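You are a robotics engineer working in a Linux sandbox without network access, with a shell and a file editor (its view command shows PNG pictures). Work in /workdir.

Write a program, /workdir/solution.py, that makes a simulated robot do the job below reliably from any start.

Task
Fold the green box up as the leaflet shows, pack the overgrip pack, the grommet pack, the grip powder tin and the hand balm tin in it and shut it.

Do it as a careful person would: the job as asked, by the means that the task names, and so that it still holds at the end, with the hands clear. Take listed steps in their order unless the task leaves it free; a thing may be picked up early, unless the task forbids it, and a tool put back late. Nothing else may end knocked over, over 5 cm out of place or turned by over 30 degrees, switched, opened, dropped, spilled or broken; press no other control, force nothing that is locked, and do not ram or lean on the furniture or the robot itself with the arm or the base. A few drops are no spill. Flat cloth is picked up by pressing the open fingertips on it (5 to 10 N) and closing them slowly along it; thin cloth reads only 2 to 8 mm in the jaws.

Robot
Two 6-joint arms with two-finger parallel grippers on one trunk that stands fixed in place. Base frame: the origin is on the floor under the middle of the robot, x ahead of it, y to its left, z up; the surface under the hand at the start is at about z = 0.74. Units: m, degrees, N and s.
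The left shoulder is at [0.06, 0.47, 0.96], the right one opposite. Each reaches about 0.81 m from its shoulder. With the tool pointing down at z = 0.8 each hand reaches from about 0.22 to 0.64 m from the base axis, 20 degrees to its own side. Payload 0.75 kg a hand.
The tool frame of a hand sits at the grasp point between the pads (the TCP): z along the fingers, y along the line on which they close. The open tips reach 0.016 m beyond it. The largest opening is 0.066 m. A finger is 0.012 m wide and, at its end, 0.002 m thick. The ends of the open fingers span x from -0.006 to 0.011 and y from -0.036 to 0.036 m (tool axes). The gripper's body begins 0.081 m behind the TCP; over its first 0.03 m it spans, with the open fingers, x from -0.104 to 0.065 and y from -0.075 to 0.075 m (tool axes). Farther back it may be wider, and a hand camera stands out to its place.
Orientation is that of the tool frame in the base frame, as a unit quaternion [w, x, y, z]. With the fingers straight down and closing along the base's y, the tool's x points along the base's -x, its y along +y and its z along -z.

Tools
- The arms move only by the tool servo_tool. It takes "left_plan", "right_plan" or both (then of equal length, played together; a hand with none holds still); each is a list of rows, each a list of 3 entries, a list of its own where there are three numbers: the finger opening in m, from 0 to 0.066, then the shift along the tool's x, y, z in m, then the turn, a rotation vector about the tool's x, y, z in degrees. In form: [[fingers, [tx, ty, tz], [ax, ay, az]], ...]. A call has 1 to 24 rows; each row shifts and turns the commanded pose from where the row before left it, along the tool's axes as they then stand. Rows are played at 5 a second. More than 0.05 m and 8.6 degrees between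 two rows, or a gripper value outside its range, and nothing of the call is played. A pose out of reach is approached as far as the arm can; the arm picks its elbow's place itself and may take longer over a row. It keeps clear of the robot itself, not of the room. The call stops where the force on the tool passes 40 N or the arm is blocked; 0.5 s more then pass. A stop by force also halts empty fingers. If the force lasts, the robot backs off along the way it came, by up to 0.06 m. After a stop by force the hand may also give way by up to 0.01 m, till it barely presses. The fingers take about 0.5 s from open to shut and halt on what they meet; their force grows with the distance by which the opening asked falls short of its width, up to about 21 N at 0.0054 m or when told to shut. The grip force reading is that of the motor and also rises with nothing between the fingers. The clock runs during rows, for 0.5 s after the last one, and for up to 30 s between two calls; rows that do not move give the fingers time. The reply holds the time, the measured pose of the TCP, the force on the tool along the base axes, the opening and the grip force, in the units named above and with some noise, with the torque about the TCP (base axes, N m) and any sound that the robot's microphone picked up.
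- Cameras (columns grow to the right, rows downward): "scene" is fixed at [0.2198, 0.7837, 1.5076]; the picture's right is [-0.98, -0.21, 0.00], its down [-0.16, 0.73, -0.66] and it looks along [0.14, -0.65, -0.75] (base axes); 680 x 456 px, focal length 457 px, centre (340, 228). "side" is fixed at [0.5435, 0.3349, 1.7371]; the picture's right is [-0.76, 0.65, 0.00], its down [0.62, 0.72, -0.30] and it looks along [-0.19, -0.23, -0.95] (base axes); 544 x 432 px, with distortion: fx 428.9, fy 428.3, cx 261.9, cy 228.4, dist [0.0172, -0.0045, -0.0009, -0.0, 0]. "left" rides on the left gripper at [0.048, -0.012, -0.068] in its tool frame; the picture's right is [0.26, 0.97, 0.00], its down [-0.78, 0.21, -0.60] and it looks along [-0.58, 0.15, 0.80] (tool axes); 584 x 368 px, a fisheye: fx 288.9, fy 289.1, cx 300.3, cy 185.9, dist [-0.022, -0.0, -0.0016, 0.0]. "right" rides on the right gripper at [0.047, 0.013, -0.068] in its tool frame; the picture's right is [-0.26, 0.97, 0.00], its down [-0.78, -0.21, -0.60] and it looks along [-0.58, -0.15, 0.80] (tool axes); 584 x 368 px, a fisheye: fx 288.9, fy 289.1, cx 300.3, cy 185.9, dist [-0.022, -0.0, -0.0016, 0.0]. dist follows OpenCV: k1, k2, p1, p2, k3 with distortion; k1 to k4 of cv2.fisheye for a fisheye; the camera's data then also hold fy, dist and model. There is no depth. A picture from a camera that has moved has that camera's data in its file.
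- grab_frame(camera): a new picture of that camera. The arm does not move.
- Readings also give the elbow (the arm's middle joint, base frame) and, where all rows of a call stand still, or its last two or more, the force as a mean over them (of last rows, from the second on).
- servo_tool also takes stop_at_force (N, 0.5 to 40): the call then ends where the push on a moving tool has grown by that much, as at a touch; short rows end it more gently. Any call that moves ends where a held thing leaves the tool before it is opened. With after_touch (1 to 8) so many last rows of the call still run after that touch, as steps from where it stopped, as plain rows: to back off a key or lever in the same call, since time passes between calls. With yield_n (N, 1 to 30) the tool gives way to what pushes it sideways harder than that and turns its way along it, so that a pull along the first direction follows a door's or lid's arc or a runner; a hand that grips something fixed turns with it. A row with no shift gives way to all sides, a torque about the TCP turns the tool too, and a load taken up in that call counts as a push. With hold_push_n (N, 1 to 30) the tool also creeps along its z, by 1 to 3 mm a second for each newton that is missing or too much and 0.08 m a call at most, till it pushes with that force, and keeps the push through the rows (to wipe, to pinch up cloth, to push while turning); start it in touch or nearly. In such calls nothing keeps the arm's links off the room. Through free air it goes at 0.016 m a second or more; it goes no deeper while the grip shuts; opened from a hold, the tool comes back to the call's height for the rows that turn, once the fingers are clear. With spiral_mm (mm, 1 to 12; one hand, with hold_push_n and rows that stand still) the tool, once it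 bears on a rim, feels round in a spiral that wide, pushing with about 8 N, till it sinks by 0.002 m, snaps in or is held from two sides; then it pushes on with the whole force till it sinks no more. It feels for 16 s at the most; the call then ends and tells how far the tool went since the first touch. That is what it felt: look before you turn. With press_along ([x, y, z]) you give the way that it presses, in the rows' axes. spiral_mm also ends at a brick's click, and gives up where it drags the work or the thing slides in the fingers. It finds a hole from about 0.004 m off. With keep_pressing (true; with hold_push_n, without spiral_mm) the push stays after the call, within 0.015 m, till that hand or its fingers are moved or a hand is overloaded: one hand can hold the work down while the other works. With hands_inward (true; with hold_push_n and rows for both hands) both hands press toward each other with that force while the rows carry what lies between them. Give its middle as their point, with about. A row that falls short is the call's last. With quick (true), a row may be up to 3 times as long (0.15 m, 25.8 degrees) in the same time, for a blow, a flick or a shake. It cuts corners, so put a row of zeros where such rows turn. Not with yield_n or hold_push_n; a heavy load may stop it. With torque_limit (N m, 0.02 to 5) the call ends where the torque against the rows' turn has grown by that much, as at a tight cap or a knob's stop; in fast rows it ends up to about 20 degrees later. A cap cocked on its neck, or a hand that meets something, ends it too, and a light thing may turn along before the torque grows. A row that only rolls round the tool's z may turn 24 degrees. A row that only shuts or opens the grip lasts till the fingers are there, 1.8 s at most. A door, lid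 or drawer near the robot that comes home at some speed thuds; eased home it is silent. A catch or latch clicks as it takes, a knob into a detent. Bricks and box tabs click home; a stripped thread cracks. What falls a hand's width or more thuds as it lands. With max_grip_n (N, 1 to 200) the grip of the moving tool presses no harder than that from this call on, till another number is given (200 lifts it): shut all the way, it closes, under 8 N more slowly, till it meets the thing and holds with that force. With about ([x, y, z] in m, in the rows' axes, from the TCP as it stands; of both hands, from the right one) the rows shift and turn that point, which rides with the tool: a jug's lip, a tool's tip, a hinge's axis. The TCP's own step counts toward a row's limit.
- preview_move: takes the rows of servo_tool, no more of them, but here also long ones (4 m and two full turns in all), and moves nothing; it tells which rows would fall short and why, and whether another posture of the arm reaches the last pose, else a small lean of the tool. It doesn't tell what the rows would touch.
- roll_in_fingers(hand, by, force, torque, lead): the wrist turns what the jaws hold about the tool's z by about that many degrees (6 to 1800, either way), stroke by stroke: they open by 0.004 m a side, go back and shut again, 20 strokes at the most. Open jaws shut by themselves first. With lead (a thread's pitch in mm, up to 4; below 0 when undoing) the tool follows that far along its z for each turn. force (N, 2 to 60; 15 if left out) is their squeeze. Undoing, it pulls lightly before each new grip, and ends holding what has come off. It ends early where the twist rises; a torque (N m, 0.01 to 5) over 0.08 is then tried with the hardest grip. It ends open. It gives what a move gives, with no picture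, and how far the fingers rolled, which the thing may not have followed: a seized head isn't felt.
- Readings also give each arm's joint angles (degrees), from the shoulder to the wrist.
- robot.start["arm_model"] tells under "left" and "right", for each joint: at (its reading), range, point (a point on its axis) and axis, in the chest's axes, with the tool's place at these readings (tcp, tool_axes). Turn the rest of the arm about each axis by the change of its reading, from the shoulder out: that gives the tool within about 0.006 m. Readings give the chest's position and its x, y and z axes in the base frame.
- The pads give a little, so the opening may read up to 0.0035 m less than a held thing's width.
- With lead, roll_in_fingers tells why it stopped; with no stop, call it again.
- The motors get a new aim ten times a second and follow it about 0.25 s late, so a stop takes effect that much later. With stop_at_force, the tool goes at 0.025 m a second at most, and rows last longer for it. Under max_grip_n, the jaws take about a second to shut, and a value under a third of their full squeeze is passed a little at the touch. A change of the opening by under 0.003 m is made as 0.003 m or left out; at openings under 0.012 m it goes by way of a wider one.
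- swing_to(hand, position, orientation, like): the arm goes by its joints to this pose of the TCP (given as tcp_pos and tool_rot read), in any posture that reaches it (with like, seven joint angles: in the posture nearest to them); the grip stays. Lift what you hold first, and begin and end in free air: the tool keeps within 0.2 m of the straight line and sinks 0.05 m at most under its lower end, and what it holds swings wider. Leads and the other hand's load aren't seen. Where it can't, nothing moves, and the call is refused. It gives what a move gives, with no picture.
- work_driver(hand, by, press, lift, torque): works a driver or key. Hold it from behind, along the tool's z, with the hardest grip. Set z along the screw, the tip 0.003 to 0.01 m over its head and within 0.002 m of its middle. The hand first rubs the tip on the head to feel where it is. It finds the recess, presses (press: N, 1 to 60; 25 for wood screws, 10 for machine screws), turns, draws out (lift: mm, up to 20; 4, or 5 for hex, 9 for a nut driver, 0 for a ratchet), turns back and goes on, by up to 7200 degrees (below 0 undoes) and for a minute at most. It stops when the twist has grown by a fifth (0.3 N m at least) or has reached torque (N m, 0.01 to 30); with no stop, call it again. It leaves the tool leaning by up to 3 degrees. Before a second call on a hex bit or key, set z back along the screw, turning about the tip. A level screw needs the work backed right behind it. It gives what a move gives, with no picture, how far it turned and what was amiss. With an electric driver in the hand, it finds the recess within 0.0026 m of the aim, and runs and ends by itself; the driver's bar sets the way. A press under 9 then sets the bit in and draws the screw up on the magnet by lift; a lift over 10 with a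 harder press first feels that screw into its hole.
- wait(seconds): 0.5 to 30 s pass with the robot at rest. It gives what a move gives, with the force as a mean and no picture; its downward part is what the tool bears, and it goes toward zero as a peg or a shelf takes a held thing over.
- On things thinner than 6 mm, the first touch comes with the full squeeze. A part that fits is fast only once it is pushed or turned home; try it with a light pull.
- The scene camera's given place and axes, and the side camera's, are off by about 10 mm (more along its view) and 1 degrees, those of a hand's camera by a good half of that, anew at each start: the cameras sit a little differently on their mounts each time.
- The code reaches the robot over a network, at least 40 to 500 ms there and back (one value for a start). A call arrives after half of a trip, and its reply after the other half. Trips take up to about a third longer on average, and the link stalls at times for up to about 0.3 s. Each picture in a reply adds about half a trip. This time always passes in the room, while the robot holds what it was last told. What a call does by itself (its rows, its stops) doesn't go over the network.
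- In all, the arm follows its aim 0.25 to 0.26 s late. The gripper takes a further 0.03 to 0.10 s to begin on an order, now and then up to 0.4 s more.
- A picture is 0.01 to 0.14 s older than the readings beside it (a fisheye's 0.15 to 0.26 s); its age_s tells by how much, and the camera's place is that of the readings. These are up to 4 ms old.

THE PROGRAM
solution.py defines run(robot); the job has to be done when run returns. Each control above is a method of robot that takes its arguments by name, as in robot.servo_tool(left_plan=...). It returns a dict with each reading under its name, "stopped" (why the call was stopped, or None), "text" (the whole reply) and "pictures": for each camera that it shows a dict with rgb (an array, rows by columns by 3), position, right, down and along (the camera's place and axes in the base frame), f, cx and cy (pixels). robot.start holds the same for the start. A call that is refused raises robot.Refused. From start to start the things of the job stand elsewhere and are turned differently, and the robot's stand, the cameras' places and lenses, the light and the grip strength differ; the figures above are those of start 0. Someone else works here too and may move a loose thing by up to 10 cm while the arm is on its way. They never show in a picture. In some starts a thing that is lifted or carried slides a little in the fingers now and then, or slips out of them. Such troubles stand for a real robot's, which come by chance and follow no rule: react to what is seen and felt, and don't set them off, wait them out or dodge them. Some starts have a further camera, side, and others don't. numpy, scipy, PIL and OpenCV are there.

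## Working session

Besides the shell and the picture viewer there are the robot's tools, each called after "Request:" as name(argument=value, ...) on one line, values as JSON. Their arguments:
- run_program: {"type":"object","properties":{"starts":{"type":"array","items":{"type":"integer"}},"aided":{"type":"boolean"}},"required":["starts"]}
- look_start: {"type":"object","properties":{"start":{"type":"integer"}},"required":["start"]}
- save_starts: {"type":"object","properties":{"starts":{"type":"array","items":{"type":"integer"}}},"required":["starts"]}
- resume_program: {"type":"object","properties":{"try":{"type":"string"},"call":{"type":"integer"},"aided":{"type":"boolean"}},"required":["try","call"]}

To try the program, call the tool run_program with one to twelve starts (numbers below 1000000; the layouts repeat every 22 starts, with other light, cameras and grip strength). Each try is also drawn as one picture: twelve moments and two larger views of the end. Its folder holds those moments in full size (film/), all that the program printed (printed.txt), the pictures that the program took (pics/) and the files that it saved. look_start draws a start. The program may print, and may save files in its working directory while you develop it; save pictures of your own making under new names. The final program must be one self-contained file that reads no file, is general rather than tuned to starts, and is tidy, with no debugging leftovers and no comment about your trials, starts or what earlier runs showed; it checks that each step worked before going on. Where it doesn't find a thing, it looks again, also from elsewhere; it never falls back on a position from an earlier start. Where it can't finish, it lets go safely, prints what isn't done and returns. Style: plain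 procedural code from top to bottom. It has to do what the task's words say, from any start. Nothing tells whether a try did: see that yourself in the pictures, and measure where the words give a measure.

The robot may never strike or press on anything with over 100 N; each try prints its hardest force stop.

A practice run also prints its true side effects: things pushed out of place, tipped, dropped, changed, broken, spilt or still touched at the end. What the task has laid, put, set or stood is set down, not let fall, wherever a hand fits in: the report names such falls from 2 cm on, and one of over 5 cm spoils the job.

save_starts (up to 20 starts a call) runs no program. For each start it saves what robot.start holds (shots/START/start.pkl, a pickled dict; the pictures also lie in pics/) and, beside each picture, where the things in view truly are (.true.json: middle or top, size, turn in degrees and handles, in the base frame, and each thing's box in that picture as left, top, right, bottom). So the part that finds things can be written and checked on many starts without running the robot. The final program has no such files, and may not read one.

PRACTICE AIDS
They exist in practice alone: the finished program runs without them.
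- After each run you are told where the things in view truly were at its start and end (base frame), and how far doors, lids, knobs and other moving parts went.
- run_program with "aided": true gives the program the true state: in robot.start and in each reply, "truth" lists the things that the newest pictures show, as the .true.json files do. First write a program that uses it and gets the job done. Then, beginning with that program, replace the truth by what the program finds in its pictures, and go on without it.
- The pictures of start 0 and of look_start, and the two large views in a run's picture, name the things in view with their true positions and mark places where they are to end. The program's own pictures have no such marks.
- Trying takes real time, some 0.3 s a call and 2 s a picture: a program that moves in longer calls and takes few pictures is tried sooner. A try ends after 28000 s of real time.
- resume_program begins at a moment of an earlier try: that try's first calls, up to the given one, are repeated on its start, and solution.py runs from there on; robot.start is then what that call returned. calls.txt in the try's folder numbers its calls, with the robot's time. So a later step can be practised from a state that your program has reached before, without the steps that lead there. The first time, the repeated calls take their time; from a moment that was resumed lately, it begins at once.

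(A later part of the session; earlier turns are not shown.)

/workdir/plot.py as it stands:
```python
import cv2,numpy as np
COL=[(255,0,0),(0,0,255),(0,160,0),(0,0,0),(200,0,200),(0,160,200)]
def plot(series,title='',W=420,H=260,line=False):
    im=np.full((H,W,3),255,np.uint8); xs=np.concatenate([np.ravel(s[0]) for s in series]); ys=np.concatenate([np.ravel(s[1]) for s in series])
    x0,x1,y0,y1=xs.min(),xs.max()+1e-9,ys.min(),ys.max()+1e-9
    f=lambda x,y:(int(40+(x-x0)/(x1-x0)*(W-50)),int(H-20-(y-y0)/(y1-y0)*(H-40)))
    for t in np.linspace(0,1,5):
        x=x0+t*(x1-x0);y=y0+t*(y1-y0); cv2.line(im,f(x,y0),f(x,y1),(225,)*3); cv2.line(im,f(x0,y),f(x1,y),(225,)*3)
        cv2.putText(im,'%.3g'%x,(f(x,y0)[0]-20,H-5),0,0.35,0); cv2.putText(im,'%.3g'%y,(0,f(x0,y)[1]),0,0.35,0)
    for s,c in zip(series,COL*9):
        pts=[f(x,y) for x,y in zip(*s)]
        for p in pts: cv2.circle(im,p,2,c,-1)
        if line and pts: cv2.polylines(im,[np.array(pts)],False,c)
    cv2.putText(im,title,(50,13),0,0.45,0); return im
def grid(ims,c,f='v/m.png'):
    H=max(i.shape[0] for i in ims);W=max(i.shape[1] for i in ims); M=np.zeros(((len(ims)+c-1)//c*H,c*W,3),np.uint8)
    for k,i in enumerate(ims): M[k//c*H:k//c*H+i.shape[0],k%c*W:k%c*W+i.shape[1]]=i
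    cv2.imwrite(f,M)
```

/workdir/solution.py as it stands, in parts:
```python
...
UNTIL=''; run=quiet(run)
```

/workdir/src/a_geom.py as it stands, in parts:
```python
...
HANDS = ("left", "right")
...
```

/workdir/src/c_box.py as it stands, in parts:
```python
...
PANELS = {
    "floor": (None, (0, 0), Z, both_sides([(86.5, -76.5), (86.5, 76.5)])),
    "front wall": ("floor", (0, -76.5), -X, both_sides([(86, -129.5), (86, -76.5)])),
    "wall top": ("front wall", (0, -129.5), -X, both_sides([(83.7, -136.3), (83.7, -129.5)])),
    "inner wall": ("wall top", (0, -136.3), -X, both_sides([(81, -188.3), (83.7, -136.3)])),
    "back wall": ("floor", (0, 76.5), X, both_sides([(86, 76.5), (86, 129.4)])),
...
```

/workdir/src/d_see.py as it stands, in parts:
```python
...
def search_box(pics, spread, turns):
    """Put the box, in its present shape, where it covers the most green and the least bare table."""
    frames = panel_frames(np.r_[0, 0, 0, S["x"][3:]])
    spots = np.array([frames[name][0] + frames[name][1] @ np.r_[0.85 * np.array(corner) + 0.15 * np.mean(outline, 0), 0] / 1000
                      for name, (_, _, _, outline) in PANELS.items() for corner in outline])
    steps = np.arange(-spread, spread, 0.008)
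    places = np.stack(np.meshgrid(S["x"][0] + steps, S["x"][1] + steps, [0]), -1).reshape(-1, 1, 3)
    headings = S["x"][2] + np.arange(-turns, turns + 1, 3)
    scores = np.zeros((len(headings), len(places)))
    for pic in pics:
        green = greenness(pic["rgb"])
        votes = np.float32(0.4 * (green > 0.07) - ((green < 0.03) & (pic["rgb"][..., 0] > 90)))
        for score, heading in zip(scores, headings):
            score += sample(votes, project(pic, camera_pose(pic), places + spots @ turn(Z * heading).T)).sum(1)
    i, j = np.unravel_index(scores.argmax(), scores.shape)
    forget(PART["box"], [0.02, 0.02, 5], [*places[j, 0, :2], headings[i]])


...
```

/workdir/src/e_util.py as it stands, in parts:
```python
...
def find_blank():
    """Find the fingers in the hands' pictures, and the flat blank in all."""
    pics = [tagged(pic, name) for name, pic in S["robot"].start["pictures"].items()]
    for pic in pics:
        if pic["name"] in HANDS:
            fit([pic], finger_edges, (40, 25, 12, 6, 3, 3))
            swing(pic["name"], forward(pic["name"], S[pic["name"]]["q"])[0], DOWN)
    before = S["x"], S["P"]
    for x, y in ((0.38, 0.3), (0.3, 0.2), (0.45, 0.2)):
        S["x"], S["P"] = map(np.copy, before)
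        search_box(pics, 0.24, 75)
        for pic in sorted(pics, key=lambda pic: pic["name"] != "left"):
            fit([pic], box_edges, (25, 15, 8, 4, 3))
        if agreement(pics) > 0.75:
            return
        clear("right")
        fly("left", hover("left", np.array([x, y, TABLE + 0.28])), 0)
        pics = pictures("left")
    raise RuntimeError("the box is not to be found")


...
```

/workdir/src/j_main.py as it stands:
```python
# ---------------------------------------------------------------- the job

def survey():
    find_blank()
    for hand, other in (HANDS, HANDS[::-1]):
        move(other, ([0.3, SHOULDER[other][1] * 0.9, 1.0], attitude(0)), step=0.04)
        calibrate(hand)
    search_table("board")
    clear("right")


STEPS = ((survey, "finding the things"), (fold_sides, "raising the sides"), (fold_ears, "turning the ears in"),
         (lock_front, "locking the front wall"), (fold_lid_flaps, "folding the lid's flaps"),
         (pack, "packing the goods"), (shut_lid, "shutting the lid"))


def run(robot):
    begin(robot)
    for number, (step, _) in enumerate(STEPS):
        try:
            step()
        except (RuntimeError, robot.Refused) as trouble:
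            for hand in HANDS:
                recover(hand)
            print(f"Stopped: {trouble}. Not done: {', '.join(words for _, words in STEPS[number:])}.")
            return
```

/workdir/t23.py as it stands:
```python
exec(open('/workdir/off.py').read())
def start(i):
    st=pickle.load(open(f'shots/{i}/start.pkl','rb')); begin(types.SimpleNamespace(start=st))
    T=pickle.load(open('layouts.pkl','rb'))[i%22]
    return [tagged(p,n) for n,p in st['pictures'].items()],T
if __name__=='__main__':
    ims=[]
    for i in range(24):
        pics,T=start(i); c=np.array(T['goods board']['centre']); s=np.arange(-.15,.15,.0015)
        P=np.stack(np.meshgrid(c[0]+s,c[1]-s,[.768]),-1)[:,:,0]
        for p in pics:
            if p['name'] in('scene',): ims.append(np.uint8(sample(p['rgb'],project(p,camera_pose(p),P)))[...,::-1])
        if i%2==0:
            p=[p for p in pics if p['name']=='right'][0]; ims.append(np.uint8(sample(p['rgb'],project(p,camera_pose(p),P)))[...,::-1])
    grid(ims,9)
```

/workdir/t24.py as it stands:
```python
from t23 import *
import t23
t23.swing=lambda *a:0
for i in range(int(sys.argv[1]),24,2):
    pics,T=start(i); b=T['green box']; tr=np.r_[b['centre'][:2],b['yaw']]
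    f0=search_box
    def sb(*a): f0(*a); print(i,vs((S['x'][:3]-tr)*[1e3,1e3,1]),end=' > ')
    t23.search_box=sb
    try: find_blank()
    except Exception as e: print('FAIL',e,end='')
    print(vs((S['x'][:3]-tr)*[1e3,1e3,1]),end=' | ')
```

```bash
cd /workdir && python - <<'E'
s=open('src/d_see.py').read()
a=s.index("    spots = np.array([frames"); b=s.index("    steps = np.arange(-spread")
s=s[:a]+'''    spots = np.array([frames[name][0] + frames[name][1] @ [x, y, 0] / 1000
                      for name, (_, _, _, outline) in PANELS.items()
                      for x in range(-128, 129, 32) for y in range(-176, 305, 32)
                      if cv2.pointPolygonTest(np.float32(outline), (x, y), False) > 0])
'''+s[b:]
s=s.replace("np.float32(0.4 * (green > 0.07) - ((green < 0.03) & (pic[\"rgb\"][..., 0] > 90)))","np.float32(green > 0.07) - ((green < 0.03) & (pic[\"rgb\"][..., 0] > 90))")
open('src/d_see.py','w').write(s)
s=open('src/e_util.py').read()
s=s.replace('''for pic in sorted(pics, key=lambda pic: pic["name"] != "left"):''','''for pic in sorted(pics, key=lambda pic: pic["name"] in HANDS):''')
open('src/e_util.py','w').write(s)
E
export OMP_NUM_THREADS=1; python t24.py 0 > v/a.txt & python t24.py 1; wait; cat v/a.txt
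```

```text
1 9,8,-1 > 0,-2,0 | 3 4,-5,-3 > 4,-2,-0 | 5 -10,-2,1 > 3,-3,0 | 7 2,-8,-2 > 1,-4,1 | 9 -6,12,2 > 6,-3,0 | 11 3,7,0 > -4,-2,0 | 13 -7,-5,1 > 2,-2,-0 | 15 6,-24,1 > -4,-1,0 | 17 -1,-7,2 > 3,-7,0 | 19 -4,2,-1 > 4,-1,-0 | 21 -5,-2,-3 > -1,-0,-0 | 23 1,0,2 > -3,-3,0 | 0 2,-3,0 > -6,-2,-0 | 2 7,12,1 > 0,3,0 | 4 2,4,-3 > -6,-0,-0 | 6 -22,7,2 > 5,0,-0 | 8 2,6,-3 > 9,4,-0 | 10 6,7,1 > 5,-1,0 | 12 -7,3,-1 > 1,-1,-0 | 14 11,10,5 > 15,3,-0 | 16 -13,6,5 > -1,4,0 | 18 0,4,1 > 3,5,-0 | 20 2,-9,1 > 7,3,-0 | 22 10,-11,-3 > -2,1,-0 | 
```

```bash
cd /workdir && ./mk
```

```text
(no output)
```

Request:
run_program(starts=[1,2,5,12], aided=true)

```text
start 1: the program ran to its end; ended at 798 s after 372 calls; force stops 1, the hardest at 40 N; side effects: kit box front is still touched; kit box inner is still touched; picture: runs/050_start1/film.png
truly, at the start (base frame, m): green box middle [0.375, 0.03, 0.741], turned 4.0 degrees; overgrip pack middle [0.418, -0.375, 0.758], turned 148.0 degrees; green box inside top [0.374, 0.032, 0.743], turned 4.0 degrees; grommet pack middle [0.35, -0.332, 0.758], turned 148.0 degrees; grip powder tin middle [0.475, -0.287, 0.758], turned 148.0 degrees; hand balm tin middle [0.407, -0.244, 0.758], turned 148.0 degrees; green box left side middle [0.262, 0.022, 0.741], turned to -0.0 degrees (shut 90.0, open 0.0); green box front wall middle [0.382, -0.073, 0.741], turned to -0.0 degrees (shut 90.0, open 0.0); green box back wall middle [0.367, 0.133, 0.741], turned to -0.0 degrees (shut 90.0, open 0.0); goods board middle [0.415, -0.308, 0.746], turned 148.0 degrees; green box wall top middle [0.384, -0.103, 0.741], turned to -0.0 degrees (shut 90.0, open 0.0); green box left front ear middle [0.269, -0.08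, 0.741], turned to -0.0 degrees (shut 90.0, open 0.0); green box right side middle [0.487, 0.038, 0.741], turned to -0.0 degrees (shut 90.0, open 0.0); green box left back ear middle [0.255, 0.125, 0.741], turned to 0.0 degrees (shut 90.0, open 0.0); green box inner wall middle [0.386, -0.132, 0.741], turned to -0.0 degrees (shut 90.0, open 0.0); green box right front ear middle [0.494, -0.064, 0.741], turned to -0.0 degrees (shut 90.0, open 0.0)
truly, at the end (base frame, m): green box middle [0.362, 0.212, 0.741], turned -9.0 degrees; overgrip pack middle [0.418, -0.375, 0.758], turned 148.0 degrees; green box inside top [0.362, 0.213, 0.743], turned -9.0 degrees; grommet pack middle [0.35, -0.332, 0.758], turned 148.0 degrees; grip powder tin middle [0.475, -0.287, 0.758], turned 148.0 degrees; hand balm tin middle [0.407, -0.244, 0.758], turned 148.0 degrees; green box right front ear middle [0.407, 0.13, 0.768], turned to 89.6 degrees (shut 90.0, open 0.0); green box wall top middle [0.35, 0.138, 0.794], turned to 96.8 degrees (shut 90.0, open 0.0); green box inner wall middle [0.352, 0.151, 0.769], turned to 63.1 degrees (shut 90.0, open 0.0); green box front wall middle [0.35, 0.135, 0.768], turned to 88.9 degrees (shut 90.0, open 0.0); green box left front ear middle [0.294, 0.148, 0.768], turned to 89.6 degrees (shut 90.0, open 0.0); green box right side middle [0.447, 0.198, 0.768], turned to 90.2 degrees (shut 90.0, open 0.0); green box left side middle [0.277, 0.225, 0.768], turned to 90.2 degrees (shut 90.0, open 0.0); green box right back ear middle [0.43, 0.276, 0.768], turned to 87.2 degrees (shut 90.0, open 0.0); green box left back ear middle [0.318, 0.295, 0.768], turned to 86.2 degrees (shut 90.0, open 0.0); green box back wall middle [0.378, 0.314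, 0.741], turned to 0.0 degrees (shut 90.0, open 0.0)
truly, parts that move: green box left side turns from 90 (shut) to 0 (open) degrees: -0 at the start, -0 to 147.3 on the way, 90.2 at the end; green box front wall turns from 90 (shut) to 0 (open) degrees: -0 at the start, -2.5 to 90.7 on the way, 88.9 at the end; green box back wall turns from 90 (shut) to 0 (open) degrees: -0 at the start, -0.5 to 0.2 on the way, 0 at the end; green box wall top turns from 90 (shut) to 0 (open) degrees: -0 at the start, -0 to 96.9 on the way, 96.8 at the end; green box left front ear turns from 90 (shut) to 0 (open) degrees: -0 at the start, -25.8 to 147.2 on the way, 89.6 at the end; green box right side turns from 90 (shut) to 0 (open) degrees: -0 at the start, -0 to 144.1 on the way, 90.2 at the end; green box left back ear turns from 90 (shut) to 0 (open) degrees: 0 at the start, -26.2 to 148.6 on the way, 86.2 at the end; green box inner wall turns from 90 (shut) to 0 (open) degrees: -0 at the start, -0 to 63.1 on the way, 63.1 at the end
survey 50; fold_sides 170; fold_ears 294; inner 360; e Setback(stopped)
<run_path>.Setback: stopped in row 18 (left hand): the force on the tool passed its limit at 40 N (the readings are from after the stop); the commanded pose is now the measured one

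start 2: the program ran to its end; ended at 1058 s after 463 calls; force stops 2, the hardest at 40 N; side effects: kit box front is still touched; kit box roll is still touched; kit box inner is still touched; picture: runs/050_start2/film.png
truly, at the start (base frame, m): green box middle [0.409, 0.314, 0.741], turned 8.0 degrees; overgrip pack middle [0.39, -0.138, 0.758], turned 153.0 degrees; green box inside top [0.409, 0.316, 0.743], turned 8.0 degrees; grommet pack middle [0.318, -0.102, 0.758], turned 153.0 degrees; grip powder tin middle [0.439, -0.045, 0.758], turned 153.0 degrees; hand balm tin middle [0.367, -0.009, 0.758], turned 153.0 degrees; goods board middle [0.38, -0.072, 0.746], turned 153.0 degrees; green box left side middle [0.297, 0.298, 0.741], turned to -0.0 degrees (shut 90.0, open 0.0); green box left front ear middle [0.312, 0.196, 0.741], turned to -0.0 degrees (shut 90.0, open 0.0); green box front wall middle [0.424, 0.212, 0.741], turned to -0.0 degrees (shut 90.0, open 0.0); green box wall top middle [0.429, 0.183, 0.741], turned to -0.0 degrees (shut 90.0, open 0.0); green box inner wall middle [0.433, 0.154, 0.741], turned to -0.0 degrees (shut 90.0, open 0.0); green box left back ear middle [0.282, 0.399, 0.741], turned to 0.0 degrees (shut 90.0, open 0.0); green box back wall middle [0.394, 0.417, 0.741], turned to -0.0 degrees (shut 90.0, open 0.0); green box right side middle [0.521, 0.331, 0.741], turned to -0.0 degrees (shut 90.0, open 0.0); green box right front ear middle [0.536, 0.23, 0.741], turned to -0.0 degrees (shut 90.0, open 0.0)
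truly, at the end (base frame, m): green box middle [0.377, 0.29, 0.741], turned -9.0 degrees; overgrip pack middle [0.39, -0.138, 0.758], turned 153.0 degrees; green box inside top [0.377, 0.292, 0.743], turned -9.0 degrees; grommet pack middle [0.318, -0.102, 0.758], turned 153.0 degrees; grip powder tin middle [0.439, -0.045, 0.758], turned 153.0 degrees; hand balm tin middle [0.367, -0.009, 0.758], turned 153.0 degrees; green box right front ear middle [0.424, 0.208, 0.771], turned to 89.7 degrees (shut 90.0, open 0.0); green box wall top middle [0.364, 0.215, 0.798], turned to 16.3 degrees (shut 90.0, open 0.0); green box inner wall middle [0.368, 0.235, 0.783], turned to 116.6 degrees (shut 90.0, open 0.0); green box left front ear middle [0.306, 0.228, 0.771], turned to 89.7 degrees (shut 90.0, open 0.0); green box front wall middle [0.364, 0.214, 0.768], turned to 89.7 degrees (shut 90.0, open 0.0); green box right side middle [0.465, 0.275, 0.768], turned to 84.2 degrees (shut 90.0, open 0.0); green box left side middle [0.289, 0.305, 0.768], turned to 83.9 degrees (shut 90.0, open 0.0); green box right back ear middle [0.449, 0.354, 0.771], turned to 86.7 degrees (shut 90.0, open 0.0); green box left back ear middle [0.33, 0.374, 0.771], turned to 86.9 degrees (shut 90.0, open 0.0); green box back wall middle [0.394, 0.392, 0.741], turned to 0.0 degrees (shut 90.0, open 0.0)
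truly, parts that move: green box left side turns from 90 (shut) to 0 (open) degrees: -0 at the start, -0 to 147.4 on the way, 83.9 at the end; green box left front ear turns from 90 (shut) to 0 (open) degrees: -0 at the start, -25.9 to 148.4 on the way, 89.7 at the end; green box front wall turns from 90 (shut) to 0 (open) degrees: -0 at the start, -0.3 to 92.1 on the way, 89.7 at the end; green box wall top turns from 90 (shut) to 0 (open) degrees: -0 at the start, -0.3 to 16.7 on the way, 16.3 at the end; green box inner wall turns from 90 (shut) to 0 (open) degrees: -0 at the start, -0 to 116.6 on the way, 116.6 at the end; green box left back ear turns from 90 (shut) to 0 (open) degrees: 0 at the start, -26.2 to 149.7 on the way, 86.9 at the end; green box back wall turns from 90 (shut) to 0 (open) degrees: -0 at the start, -0.3 to 0.2 on the way, 0 at the end; green box right side turns from 90 (shut) to 0 (open) degrees: -0 at the start, -0 to 144.6 on the way, 84.2 at the end
survey 50; fold_sides 169; fold_ears 373; inner 451; e Setback(stopped)
<run_path>.Setback: stopped in row 13 (left hand): the force on the tool passed its limit at 40 N (the readings are from after the stop); the commanded pose is now the measured one

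start 5: the program ran to its end; ended at 844 s after 426 calls; force stops 0; side effects: none; picture: runs/050_start5/film.png
truly, at the start (base frame, m): green box middle [0.482, 0.248, 0.741], turned 5.0 degrees; overgrip pack middle [0.579, -0.022, 0.758], turned -86.0 degrees; green box inside top [0.482, 0.249, 0.743], turned 5.0 degrees; grommet pack middle [0.584, -0.101, 0.758], turned -86.0 degrees; grip powder tin middle [0.474, -0.026, 0.758], turned -86.0 degrees; hand balm tin middle [0.479, -0.106, 0.758], turned -86.0 degrees; green box left side middle [0.369, 0.237, 0.741], turned to -0.0 degrees (shut 90.0, open 0.0); green box left front ear middle [0.379, 0.135, 0.741], turned to -0.0 degrees (shut 90.0, open 0.0); green box left back ear middle [0.36, 0.339, 0.741], turned to 0.0 degrees (shut 90.0, open 0.0); green box front wall middle [0.491, 0.145, 0.741], turned to -0.0 degrees (shut 90.0, open 0.0); green box back wall middle [0.472, 0.35, 0.741], turned to -0.0 degrees (shut 90.0, open 0.0); green box wall top middle [0.494, 0.115, 0.741], turned to -0.0 degrees (shut 90.0, open 0.0); green box inner wall middle [0.497, 0.086, 0.741], turned to -0.0 degrees (shut 90.0, open 0.0); green box left lid wing middle [0.361, 0.442, 0.741], turned to 0.0 degrees (shut 90.0, open 0.0); green box right side middle [0.594, 0.258, 0.741], turned to -0.0 degrees (shut 90.0, open 0.0); green box lid middle [0.463, 0.448, 0.741], turned to 0.0 degrees (shut 90.0, open 0.0)
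truly, at the end (base frame, m): green box middle [0.355, 0.095, 0.742], turned -27.0 degrees; overgrip pack middle [0.577, -0.027, 0.758], turned -83.0 degrees; green box inside top [0.356, 0.097, 0.743], turned -27.0 degrees; grommet pack middle [0.587, -0.106, 0.758], turned -83.0 degrees; grip powder tin middle [0.473, -0.036, 0.758], turned -84.0 degrees; hand balm tin middle [0.482, -0.116, 0.758], turned -83.0 degrees; green box right front ear middle [0.377, -0.01, 0.775], turned to 69.2 degrees (shut 90.0, open 0.0); green box right side middle [0.439, 0.052, 0.767], turned to 72.6 degrees (shut 90.0, open 0.0); green box inner wall middle [0.307, 0.002, 0.808], turned to 15.9 degrees (shut 90.0, open 0.0); green box front wall middle [0.311, 0.009, 0.76], turned to 42.9 degrees (shut 90.0, open 0.0); green box wall top middle [0.302, -0.007, 0.781], turned to 54.6 degrees (shut 90.0, open 0.0); green box right back ear middle [0.449, 0.132, 0.776], turned to 85.5 degrees (shut 90.0, open 0.0); green box left front ear middle [0.268, 0.055, 0.77], turned to 85.3 degrees (shut 90.0, open 0.0); green box left side middle [0.276, 0.135, 0.768], turned to 86.1 degrees (shut 90.0, open 0.0); green box back wall middle [0.402, 0.187, 0.742], turned to -0.1 degrees (shut 90.0, open 0.0); green box left back ear middle [0.337, 0.189, 0.77], turned to 85.4 degrees (shut 90.0, open 0.0)
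truly, parts that move: green box left side turns from 90 (shut) to 0 (open) degrees: -0 at the start, -0 to 146.5 on the way, 86.1 at the end; green box left front ear turns from 90 (shut) to 0 (open) degrees: -0 at the start, -23.4 to 146.5 on the way, 85.3 at the end; green box left back ear turns from 90 (shut) to 0 (open) degrees: 0 at the start, -23.7 to 149.2 on the way, 85.4 at the end; green box front wall turns from 90 (shut) to 0 (open) degrees: -0 at the start, -0.1 to 90.9 on the way, 42.9 at the end; green box back wall turns from 90 (shut) to 0 (open) degrees: -0 at the start, -0.6 to 0.2 on the way, -0.1 at the end; green box wall top turns from 90 (shut) to 0 (open) degrees: -0 at the start, -0 to 97.2 on the way, 54.6 at the end; green box inner wall turns from 90 (shut) to 0 (open) degrees: -0 at the start, -1.4 to 35.1 on the way, 15.9 at the end; green box left lid wing turns from 90 (shut) to 0 (open) degrees: 0 at the start, 0 to 0.1 on the way, 0.1 at the end
survey 50; fold_sides 168; fold_ears 292; inner 401; ", line 1502, in run
    f(); save(f.__name__)
    ~^^
  File "solution.py", line 1205, in lock_front
    raise RuntimeError("the front wall does not lock")
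RuntimeError: the front wall does not lock

start 12: the program ran to its end; ended at 817 s after 362 calls; force stops 1, the hardest at 40 N; side effects: kit box is still touched; picture: runs/050_start12/film.png
truly, at the start (base frame, m): green box middle [0.463, 0.155, 0.741], turned 16.0 degrees; overgrip pack middle [0.544, -0.098, 0.758], turned -82.0 degrees; green box inside top [0.462, 0.156, 0.743], turned 16.0 degrees; grommet pack middle [0.555, -0.178, 0.758], turned -82.0 degrees; grip powder tin middle [0.44, -0.111, 0.758], turned -82.0 degrees; hand balm tin middle [0.451, -0.19, 0.758], turned -82.0 degrees; green box left side middle [0.354, 0.124, 0.741], turned to -0.0 degrees (shut 90.0, open 0.0); green box left back ear middle [0.326, 0.223, 0.741], turned to 0.0 degrees (shut 90.0, open 0.0); green box back wall middle [0.435, 0.254, 0.741], turned to -0.0 degrees (shut 90.0, open 0.0); green box left front ear middle [0.381, 0.025, 0.741], turned to -0.0 degrees (shut 90.0, open 0.0); green box front wall middle [0.49, 0.055, 0.741], turned to -0.0 degrees (shut 90.0, open 0.0); green box wall top middle [0.498, 0.026, 0.741], turned to -0.0 degrees (shut 90.0, open 0.0); green box left lid wing middle [0.309, 0.324, 0.741], turned to 0.0 degrees (shut 90.0, open 0.0); green box right side middle [0.572, 0.185, 0.741], turned to -0.0 degrees (shut 90.0, open 0.0); green box lid middle [0.409, 0.348, 0.741], turned to 0.0 degrees (shut 90.0, open 0.0); green box right back ear middle [0.544, 0.284, 0.741], turned to 0.0 degrees (shut 90.0, open 0.0)
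truly, at the end (base frame, m): green box middle [0.375, 0.203, 0.741], turned -8.0 degrees; overgrip pack middle [0.544, -0.098, 0.758], turned -82.0 degrees; green box inside top [0.376, 0.204, 0.743], turned -8.0 degrees; grommet pack middle [0.555, -0.178, 0.758], turned -82.0 degrees; grip powder tin middle [0.44, -0.111, 0.758], turned -82.0 degrees; hand balm tin middle [0.451, -0.19, 0.758], turned -82.0 degrees; green box inner wall middle [0.352, 0.045, 0.756], turned to -0.3 degrees (shut 90.0, open 0.0); green box right back ear middle [0.445, 0.268, 0.77], turned to 85.8 degrees (shut 90.0, open 0.0); green box back wall middle [0.391, 0.305, 0.741], turned to 0.0 degrees (shut 90.0, open 0.0); green box left back ear middle [0.328, 0.287, 0.77], turned to 83.4 degrees (shut 90.0, open 0.0); green box wall top middle [0.356, 0.071, 0.743], turned to 26.8 degrees (shut 90.0, open 0.0); green box right side middle [0.463, 0.189, 0.768], turned to 85.2 degrees (shut 90.0, open 0.0); green box left side middle [0.288, 0.215, 0.768], turned to 86.3 degrees (shut 90.0, open 0.0); green box front wall middle [0.36, 0.1, 0.741], turned to -0.0 degrees (shut 90.0, open 0.0); green box left front ear middle [0.306, 0.137, 0.77], turned to 86.4 degrees (shut 90.0, open 0.0); green box right front ear middle [0.423, 0.119, 0.77], turned to 84.5 degrees (shut 90.0, open 0.0)
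truly, parts that move: green box left side turns from 90 (shut) to 0 (open) degrees: -0 at the start, -0 to 146.4 on the way, 86.3 at the end; green box left back ear turns from 90 (shut) to 0 (open) degrees: 0 at the start, -23.3 to 148.4 on the way, 83.4 at the end; green box back wall turns from 90 (shut) to 0 (open) degrees: -0 at the start, -0.1 to 0.3 on the way, 0 at the end; green box left front ear turns from 90 (shut) to 0 (open) degrees: -0 at the start, -23.1 to 148.2 on the way, 86.4 at the end; green box front wall turns from 90 (shut) to 0 (open) degrees: -0 at the start, -0.1 to 0.4 on the way, -0 at the end; green box wall top turns from 90 (shut) to 0 (open) degrees: -0 at the start, -0 to 60.5 on the way, 26.8 at the end; green box left lid wing turns from 90 (shut) to 0 (open) degrees: 0 at the start, 0 to 0.1 on the way, 0.1 at the end; green box right side turns from 90 (shut) to 0 (open) degrees: -0 at the start, -0 to 143.7 on the way, 85.2 at the end
survey 50; fold_sides 167; fold_ears 301; inner 356; e Setback(stopped)
<run_path>.Setback: stopped in row 6 (right hand): the force on the tool passed its limit at 40 N (the readings are from after the stop); the commanded pose is now the measured one
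```

```bash
cd /workdir && cat > lg <<'E'
#!/bin/bash
# lg run from to : compact log
awk -v a=${2:-0} -v b=${3:-99999} '{n=substr($1,2)+0} /^\[/ && n>=a && n<=b || /^REACH/' runs/$1/out.txt | sed -E 's/ [0-9]+\/[0-9]+//g; s/ +/ /g; s/\(the readings.*//; s/ :/:/' | tr '\n' ' '; echo
E
chmod +x lg; ./lg 050_start1 294; ./lg 050_start2 451; ./lg 050_start5 292; ./lg 050_start12 301
```

```text
[294] look 0.93 err 5,-1,-0: RBE=88 y=202  [298] STOP: F=-1 T=2 I=3 y=210 stopped in row 24 (left hand): the held thing left the tool; the commanded pose is now the measured one  [299] rocked: x=358 |l miss -2,-2,0 g54/0 F 0,-2,20  [306] look 0.94 err 4,-1,-0 T~-0(6) I~8(3): T=6  [311] rocked: F=-0 T=36 I=20 x=360 y=213 |l miss -1,-1,0 g55/0 F 5,-8,18  [318] look 0.92 err 4,-1,0 T~-0(15) I~21(6): T=15 I=6  [322] rocked: T=17 I=8 |l miss -2,-2,-0 g50/0 F 6,-9,17  [329] look 0.92 err 3,-1,0 T~-0(17) I~25(8):  [333] rocked: T=60 I=21 |l miss 0,3,-0 g49/0 F 1,0,23  [340] look 0.92 err 4,-1,0 T~-0(30) I~40(8): T=30 I=8  [350] look 0.94 err 5,-2,-1 T~-0(30) I~40(8): LS=87 x=366  [360] look 0.91 err 4,-2,-0 T~-0(30) I~40(8): RS=85 x=358 y=215  [367] roof: F=91 T=58 I=16 LFE=94 RFE=95 |r miss -0,1,-0 g0/25 F 1,-10,8  [370] both: F=88 T=79 I=19 RS=88 |l miss -1,-1,2 g45/0 F 3,-2,11  [372] STOP: T=97 I=63 LS=90 RS=90 LFE=90 RFE=90 x=362 y=212 stopped in row 18 (left hand): the force on the tool passed its limit at 40 N  
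[451] look 0.91 err -3,-1,-0: RS=86 x=370  [458] roof: F=92 T=14 I=65 LS=81 RS=84 LFE=103 RFE=112 |r miss 3,-0,2 g0/26 F 2,-23,11  [461] both: I=92 LFE=95 RFE=99 |l miss -1,-2,4 g45/0 F -6,1,13  [463] STOP: F=90 T=17 I=116 LS=84 LFE=90 RFE=90 x=377 y=290 stopped in row 13 (left hand): the force on the tool passed its limit at 40 N  
[292] look 0.92 err 8,-4,-1: RBE=87 y=225  [297] rocked: T=5 I=-1 y=230 |l miss -2,0,-0 g53/0 F 3,-4,21  [304] look 0.95 err 8,-4,-1 T~-0(6) I~4(-1):  [309] rocked: T=38 I=14 y=232 |l miss -2,-2,1 g55/5 F 5,-8,18  [316] look 0.95 err 8,-4,-0 T~-0(16) I~15(-1): T=16 I=-1  [320] STOP: T=43 I=13 LBE=86 y=238 stopped in row 24 (left hand): the held thing left the tool; the commanded pose is now the measured one  [320] rocked: |l miss 0,0,0 g53/0 F -3,2,1 stopped in row 24 (left hand): the held thing left the tool; the commanded pose is now the measured one  [327] look 0.95 err 8,-4,-1 T~-0(21) I~23(1): T=21 I=1 x=365  [331] rocked: I=3 |l miss -1,-0,-1 g48/0 F 0,-4,18  [338] look 0.95 err 7,-4,-1 T~-0(22) I~25(3):  [342] rocked: T=42 I=15 RBE=86 y=245 |l miss -1,-2,2 g51/5 F 3,-5,21  [349] look 0.95 err 8,-4,-1 T~-0(22) I~24(2): T=22 I=2  [353] rocked: T=39 I=14 RFE=84 y=250 |l miss -2,-3,2 g51/5 F 3,-7,20  [360] look 0.95 err 8,-4,-1 T~-0(22) I~25(2): T=22 I=2  [364] rocked: T=60 I=14 LFE=84 x=367 y=252 |l miss -2,-0,-0 g49/0 F 4,-8,19  [371] look 0.95 err 7,-4,-1 T~-0(30) I~36(4): T=30 I=4  [381] look 0.92 err 8,-4,-1 T~-0(30) I~36(4): LS=86 x=377  [391] look 0.92 err 8,-5,-0 T~-0(30) I~35(3): RS=85 x=368  [394] pinched: LS=89 x=366 |l miss 1,-0,-0 g2/31 F -6,3,0  [401] look 0.91 err 8,-4,-1 T~-0(30) I~35(3): LS=86 x=361 y=230  [408] roof: F=91 T=57 I=9 LS=85 LFE=95 RFE=96 x=363 y=235 |r miss 1,-1,-1 g0/22 F -2,-18,11  [411] both: F=84 T=78 LFE=89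 RFE=89 x=375 y=209 yaw=-28 |l miss -2,-3,7 g46/3 F -4,3,17  [413] rolled: F=90 T=97 I=35 LS=90 RS=90 LFE=91 RFE=90 x=357 y=190 yaw=-20 |l miss -2,1,0 g10/0 F -7,6,8  [415] press 20: I=32 |r miss -0,-5,-12 g0/23 F 1,10,12  [416] press 24: y=188 |r miss -1,-6,-12 g0/22 F 1,2,16  [417] press 27: |r miss -0,-6,-13 g0/22 F 1,2,18  [418] press 30: |r miss -0,-6,-13 g0/22 F 2,1,22  [419] press 33: |r miss -1,-7,-13 g0/23 F 1,-4,24  [420] press 36: |r miss -1,-7,-13 g0/22 F 1,-2,27  [421] released: I=33 |r miss -0,-0,-3 g0/22 F 1,-3,-8  
[301] look 0.85 err 1,-0,-0: LBE=83 RBE=86  [306] rocked: T=33 I=15 |l miss -3,-1,1 g56/4 F 6,-6,19  [313] look 0.93 err 1,-0,-1 T~-0(13) I~12(-1): T=13 I=-1  [318] rocked: T=49 I=13 yaw=-8 |l miss -1,-0,1 g55/2 F 5,-6,19  [325] look 0.93 err 1,-0,-1 T~-0(23) I~23(-1): T=23 I=-1 y=195  [329] rocked: T=60 I=11 y=197 |l miss -1,0,0 g50/0 F 6,-7,16  [336] look 0.94 err 1,-0,0 T~-0(31) I~34(0): T=31 I=0  [346] look 0.90 err 1,-1,0 T~-0(31) I~34(0): LS=87 x=377  [356] look 0.86 err 1,-1,0 T~-0(31) I~33(0): RS=85 x=369 y=195  [362] STOP: T=27 x=375 y=203 stopped in row 6 (right hand): the force on the tool passed its limit at 40 N  
```

```bash
cd /workdir && sed -n 1,100p dev/sim.py; cat lsim.py; grep -A12 "roof" runs/045_start0/printed.txt | head -14
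```

```text
"""Local stand-in for the robot (dev only). Needs the src functions in the namespace (exec'ed by lsim.py)."""
import mujoco, pickle
from scipy.spatial.transform import Rotation as Rot
LAY=pickle.load(open('/workdir/layouts.pkl','rb'))
EDGE={0:.175,1:.21,2:.25,3:.21,4:.19,5:.215,6:.24,7:.21,8:.19,9:.19,10:.25,11:.19,12:.285,13:.17,14:.175,15:.215,16:.24,17:.24,18:.24,19:.18,20:.195,21:.18}
ITEM={'overgrip pack':(.45,.2,.7),'grommet pack':(.1,.35,.8),'grip powder tin':(.9,.8,.1),'hand balm tin':(.95,.95,.95)}
def fs(v): return ' '.join('%.6g'%x for x in np.ravel(v))
class Refused(Exception): pass
class Sim:
    Refused=Refused
    def __init__(s,start,k=None,mu=None,err=1.0,pose=None):
        rng=s.rng=np.random.default_rng(start); L=LAY[start%22]; s.startno=start
        s.k=k=k or rng.uniform(.125,.195); s.mu=mu=mu or rng.uniform(.36,.54)
        s.kp=np.degrees(np.array([2.6,4.8,5.4,2.0,2.3,.6]))*np.exp(rng.normal(0,.12,6)); fr=np.radians(STICK)*s.kp*np.exp(rng.normal(0,.1,6))
        s.sag=SAG*(1+rng.normal(0,.03,6)); s.fr=fr
        assets=''; body=''; act=''; eq=''
        def fing(sg):
            v=[]
            for t in(0,95):
                for x in(-.8-.365*t,8.8+.2*t):
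                    for y in(.101*t+.15,2.4+.427*t): v.append([x,sg*y,15.3-t])
            return np.array(v)/1000
        for sg in(1,-1): assets+=f'<mesh name="f{sg}" vertex="{fs(fing(sg))}"/>'
        for h in HANDS:
            def J(i,ax): return f'<joint name="{h}{i}" axis="{fs(ax)}" frictionloss="{fr[i]}" solreffriction=".004 1" solimpfriction=".999 .9999 .001" damping="{s.kp[i]*.09}" armature="{[.1,.4,.4,.14,.05,.02][i]}"/>'
            own='contype="2" conaffinity="5"' if h=='left' else 'contype="4" conaffinity="3"'
            e=np.array([sin(CRANK),0,cos(CRANK)])*UPPER
            def box(n,lo,hi): lo,hi=np.array(lo)/1000,np.array(hi)/1000; return f'<geom name="{h} {n}" type="box" pos="{fs((lo+hi)/2)}" size="{fs((hi-lo)/2)}" mass=".1" {own} rgba=".35 .35 .38 1"/>'
            F=''.join(f'<body gravcomp="1"><joint name="{h}f{sg}" type="slide" axis="0 {sg} 0" range="0 .0335" armature=".24" damping="60"/><geom name="{h} finger{sg}" type="mesh" mesh="f{sg}" mass=".08" {own} rgba="{".5 .3 .3" if sg>0 else ".3 .3 .5"} 1"/><geom name="{h} finger pad{sg}" type="box" pos=".004 {sg*.0008} .0053" size=".0048 .0008 .0098" mass="0" {own}/></body>' for sg in(1,-1))
            body+=f'''<body pos="{fs(SHOULDER[h])}" gravcomp="1">{J(0,Z)}<geom type="sphere" size=".04" mass=".5" {own} rgba=".3 .3 .3 1"/><body gravcomp="1">{J(1,Y)}<geom name="{h} upper" type="capsule" fromto="0 0 0 {fs(e)}" size=".03" mass=".8" {own} rgba=".3 .3 .3 1"/>
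<body pos="{fs(e)}" gravcomp="1">{J(2,Y)}<geom name="{h} fore" type="capsule" fromto="0 0 0 0 0 {FORE}" size=".033" mass=".5" {own} rgba=".3 .3 .3 1"/><body pos="0 0 {FORE}" gravcomp="1">{J(3,Z)}<geom size=".02" mass=".1" {own}/><body gravcomp="1">{J(4,Y)}<geom name="{h} wrist" type="capsule" fromto="0 0 0 0 0 .04" size=".033" mass=".1" {own} rgba=".3 .3 .3 1"/>
<body name="{h}" pos="0 0 {WRIST}" gravcomp="1">{J(5,Z)}{box("palm",[-35,-52,-135],[35,52,-81])}{box("d405",[-104,-23,-125],[-35,23,-81])}{box("fisheye",[30,-29,-95],[65,29,-62])}{F}</body></body></body></body></body></body>'''
            act+=''.join(f'<position joint="{h}{i}" kp="{s.kp[i]}"/>' for i in range(6))+f'<position joint="{h}f1" kp="{4*21/.0054}" forcerange="-42 42"/>'
            eq+=f'<joint joint1="{h}f1" joint2="{h}f-1" solref=".004 1" solimp=".999 .9999 .001"/>'
        def panel(n):
            nonlocal assets
            par,pt,ax,o=PANELS[n]; pp=np.array(PANELS[par][1] if par else (0,0)); o=np.array(o,float)-pt
            if 'ear' in n: o[(abs(o[:,0])<90)&(abs(o[:,1])<1),0]*=91.3/89.5
            if n=='inner wall': o[:,1]=np.maximum(o[:,1],-51)
            area=cv2.contourArea(np.float32(o))*1e-6
            g=f'name="{n}" mass="{area*.45}" priority="1" friction="{mu} .002 .0001" condim="3" solref=".005 1" solimp=".99 .999 .001" rgba=".2 .6 .35 1" conaffinity="7"'
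            if len(o)==4 and abs(area*1e6-np.prod(np.ptp(o,axis=0)))<1: G=f'<geom type="box" pos="{fs(np.r_[o.mean(0),0]/1000)}" size="{fs(np.r_[np.ptp(o,axis=0),3]/2000)}" {g}/>'
            else: assets+=f'<mesh name="{n}" vertex="{fs([np.r_[p,z]/1000 for p in o for z in(-1.5,1.5)])}"/>'; G=f'<geom type="mesh" mesh="{n}" {g}/>'
            kids=''.join(panel(c) for c in PANELS if PANELS[c][0]==n)
            if not par: return G+kids
            return f'<body name="{n}" pos="{fs(np.r_[np.array(pt)-pp,0]/1000)}"><joint name="{n}" axis="{fs(ax)}" solreffriction=".004 1" solimpfriction=".999 .9999 .001" range="-.6 3.1" solreflimit=".005 1" solimplimit=".99 .999 .001" armature="2e-5" damping=".004"/>{G}{kids}</body>'
        b=L['green box']; pose=pose or (*b['centre'][:2],b['yaw'])
        body+=f'<body name="floor" pos="{pose[0]} {pose[1]} .7415" euler="0 0 {np.radians(pose[2])}"><freejoint name="box"/>{panel("floor")}</body>'
        for n,c in ITEM.items():
            t=L[n]; sz=np.array(t['size'])/2
            body+=f'<body name="{n}" pos="{fs(t["centre"])}" euler="0 0 {np.radians(t["yaw"])}"><freejoint name="{n}"/><geom name="{n}" type="{"cylinder" if "tin" in n else "box"}" size="{fs(sz[1:] if "tin" in n else sz)}" mass=".03" friction=".6" condim="4" rgba="{fs(c)} 1" conaffinity="7"/></body>'
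        t=L['goods board']; e=EDGE[start%22]
        body+=f'<geom name="board" type="box" pos="{fs(t["centre"][:2])} .744" size=".075 .12 .004" euler="0 0 {np.radians(t["yaw"])}" rgba=".55 .33 .15 1" conaffinity="7"/><geom name="table" type="box" pos="{e+.4} 0 .69" size=".4 .9 .05" friction=".8" rgba=".85 .75 .55 1" conaffinity="7"/><geom name="platform" type="box" pos="-.03 0 .795" size=".2 .7 .035" rgba=".2 .2 .22 1" conaffinity="7"/>'
        s.xml=f'<mujoco><compiler angle="radian"/><option timestep=".002" cone="elliptic" impratio="20" integrator="implicitfast" noslip_iterations="3"/><default><geom solref=".005 1" solimp=".99 .999 .001"/></default><asset>{assets}</asset><worldbody>{body}</worldbody><actuator>{act}</actuator><equality>{eq}</equality></mujoco>'
        m=s.m=mujoco.MjModel.from_xml_string(s.xml); d=s.d=mujoco.MjData(m)
        s.cj=np.array([m.joint(n).id for n in CREASES]); s.cq=m.jnt_qposadr[s.cj]
        ln={'front wall':172,'wall top':160,'inner wall':132,'back wall':172,'lid':165,'lid flap':155}
        s.M=np.array([k/146*ln.get(n,48 if 'ear' in n else 130 if 'wing' in n else 146) for n in CREASES])*rng.uniform(.9,1.1,14)*1.1; s.top=np.full(14,15.); m.jnt_stiffness[s.cj]=s.M/.26; m.dof_frictionloss[m.jnt_dofadr[s.cj]]=s.M*.1
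        s.rest=np.zeros(14); s.locked=False; s.notes={}; s.film=[]; s.sound=[]; s.hardest=0
        s.qa={h:m.joint(h+'0').qposadr[0] for h in HANDS}; s.off={h:rng.normal(0,1,6)*[.07,.07,.1,.2,.15,.3]*err for h in HANDS}
        s.cmd={}; s.qc={}; s.g={}; s.gc={}; s.lag={}; s.gmax=42*rng.uniform(.85,1.15)
        for h,p in zip(HANDS,([.34,.10,1.04],[.325,-.14,1.04])):
            s.cmd[h]=(np.array(p),DOWN.copy()); s.lag[h]=s.qc[h]=q=inverse(h,*s.cmd[h]); s.g[h]=s.gc[h]=OPEN
            d.qpos[s.qa[h]:s.qa[h]+8]=np.r_[np.radians(q+s.sag*weight_on(q)*.7),.033,.033]
        m.actuator_forcerange[[6,13]]=-s.gmax,s.gmax
        s.run(.5); s.start=s.reply()
    def angles(s): return np.degrees(s.d.qpos[s.cq])
    def run(s,T,goal=None):
        m,d=s.m,s.d; n=int(round(T/.02)); q0=dict(s.qc); sag={}
        for h in HANDS:
            w=weight_on(s.qc[h])+[0,1.2,0,0,0,0]; sag[h]=s.sag*w
            if hasattr(s,'F'): w=w+.8*np.degrees(jacobian(s.qc[h])[:3].T@s.F[h])
            m.dof_frictionloss[m.joint(h+'1').dofadr[0]]=s.fr[1]+np.radians(RUB[1]*abs(w[1]))*s.kp[1]
        for i in range(n):
            for j,h in enumerate(HANDS):
                if goal and h in goal: s.qc[h]=q0[h]+(goal[h]-q0[h])*(i+1)/n
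                s.lag[h]=s.lag[h]+(s.qc[h]-s.lag[h])*.2; s.gc[h]+=np.clip(s.g[h]-s.gc[h],-.0026,.0026)
                d.ctrl[7*j:7*j+6]=np.radians(s.lag[h]+sag[h]); d.ctrl[7*j+6]=s.gc[h]/2
            mujoco.mj_step(m,d,10); a=s.angles()
            s.rest=np.maximum(s.rest,.53*(a-15)); s.rest+=np.maximum(0,.625*(a-15)-s.rest)*.02/4
            s.top=np.maximum(s.top,a); m.jnt_stiffness[s.cj[3*s.locked:]]=(s.M*np.interp(s.top,(15,30),(1.02,.9))/np.radians(s.top-.53*(s.top-15)))[3*s.locked:]
            if not s.locked and abs(a[:3].sum()-270)<2 and abs(a[0]-90)<6 and abs(a[1]-90)<12: s.locked=True; s.sound.append('heard: click, click'); s.rest[:3]=90; m.jnt_stiffness[s.cj[:3]]=3
            m.qpos_spring[s.cq]=np.radians(s.rest)
        s.watch()
    def contacts(s):
        out={}; f=np.zeros(6)
        for i in range(s.d.ncon):
            c=s.d.contact[i]; mujoco.mj_contactForce(s.m,s.d,i,f); a,b=[s.m.geom(g).name.replace(' pad','') for g in c.geom]
            w=c.frame.reshape(3,3).T@f[:3]
            if a>b: a,b,w=b,a,-w
            out[a,b]=out.get((a,b),0)+w
        return out
    def watch(s):
        s.F={h:np.zeros(3) for h in HANDS}
        for (a,b),w in s.contacts().items():
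            n=np.linalg.norm(w); ab=a+'/'+b
            for h in HANDS: s.F[h]+=w*(b.startswith(h+' finger')-a.startswith(h+' finger'))
            arm=[x.split()[0] in HANDS and x not in PANELS for x in(a,b)]
            if n>.02 and (all(arm) or any(x in ab for x in('palm','d405','fisheye','wrist','fore','upper','platform')) or 'board' in ab and not any(x in ab for x in ITEM)): s.notes[ab]=max(s.notes.get(ab,0),round(n,1))
        s.hardest=max(s.hardest,*[np.linalg.norm(f) for f in s.F.values()])
"""python lsim.py exp.py[,more.py] start [start...] : runs the experiment's run() in the local sim"""
import glob,sys,time,os
os.environ['OMP_NUM_THREADS']=os.environ['OPENBLAS_NUM_THREADS']='1'
for f in sorted(glob.glob('/workdir/src/*.py'))+['dev/dbg.py','dev/sim.py']+sys.argv[1].split(','): exec(compile(open(f).read(),f,'exec'))
from plot import grid
LOCAL=True
os.system('rm -f /workdir/v/m.png')
def shot(tag,*views,**k):
    if os.environ.get('V'):
        for v in views or [(-60,30)]: SIM.film.append(SIM.view(*v,tag=tag,**k))
for n in sys.argv[2:]:
    t=time.time(); SIM=Sim(int(n),**eval(os.environ.get('P','{}'))); print(f'--- start {n} k={SIM.k:.2f} mu={SIM.mu:.2f}')
    try: run(Counting(SIM))
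    except RuntimeError as e: print('ERROR',e)
    print(f'sim {SIM.d.time:.0f}s real {time.time()-t:.0f}s hardest {SIM.hardest:.0f}',SIM.notes or '')
    if SIM.film: grid(SIM.film,int(os.environ['V']))
[668] roof: F=91 T=17 I=66 LS=88 RS=84 LFE=93 LBE=75 RFE=92 RBE=84 x=411 y=240 yaw=9 |r miss 3,-3,0 g0/15 F -6,-14,11  
[674] both: I=93 LFE=91 |l miss -2,-0,2 g44/0 F 3,-3,10  
[679] rolled: T=41 I=119 RS=86 LFE=90 RFE=90 x=417 y=235 |l miss 3,-4,20 g17/15 F -9,9,24  
[683] press 20: T=70 I=110 RS=88 |r miss -1,-0,2 g0/15 F 3,-2,17  
[685] press 24: T=80 I=100 x=415 |r miss -1,-1,1 g0/15 F 8,7,21  ['click, click']
[687] released:  |r miss -0,0,-1 g0/15 F 2,4,-8  
[702] rolled: T=79 x=362 y=111 yaw=-8  
saved locked call 360
[715] rocked: RW=19 x=360 |l miss -1,1,-2 g46/0 F 4,1,17  
[720] rest:   
[732] rocked: RW=24 x=357 |l miss -3,0,-1 g42/0 F 7,-2,18  
[738] rest:   
[750] rocked: RW=74 x=354 |l miss -0,2,-1 g42/0 F 3,2,22  
```

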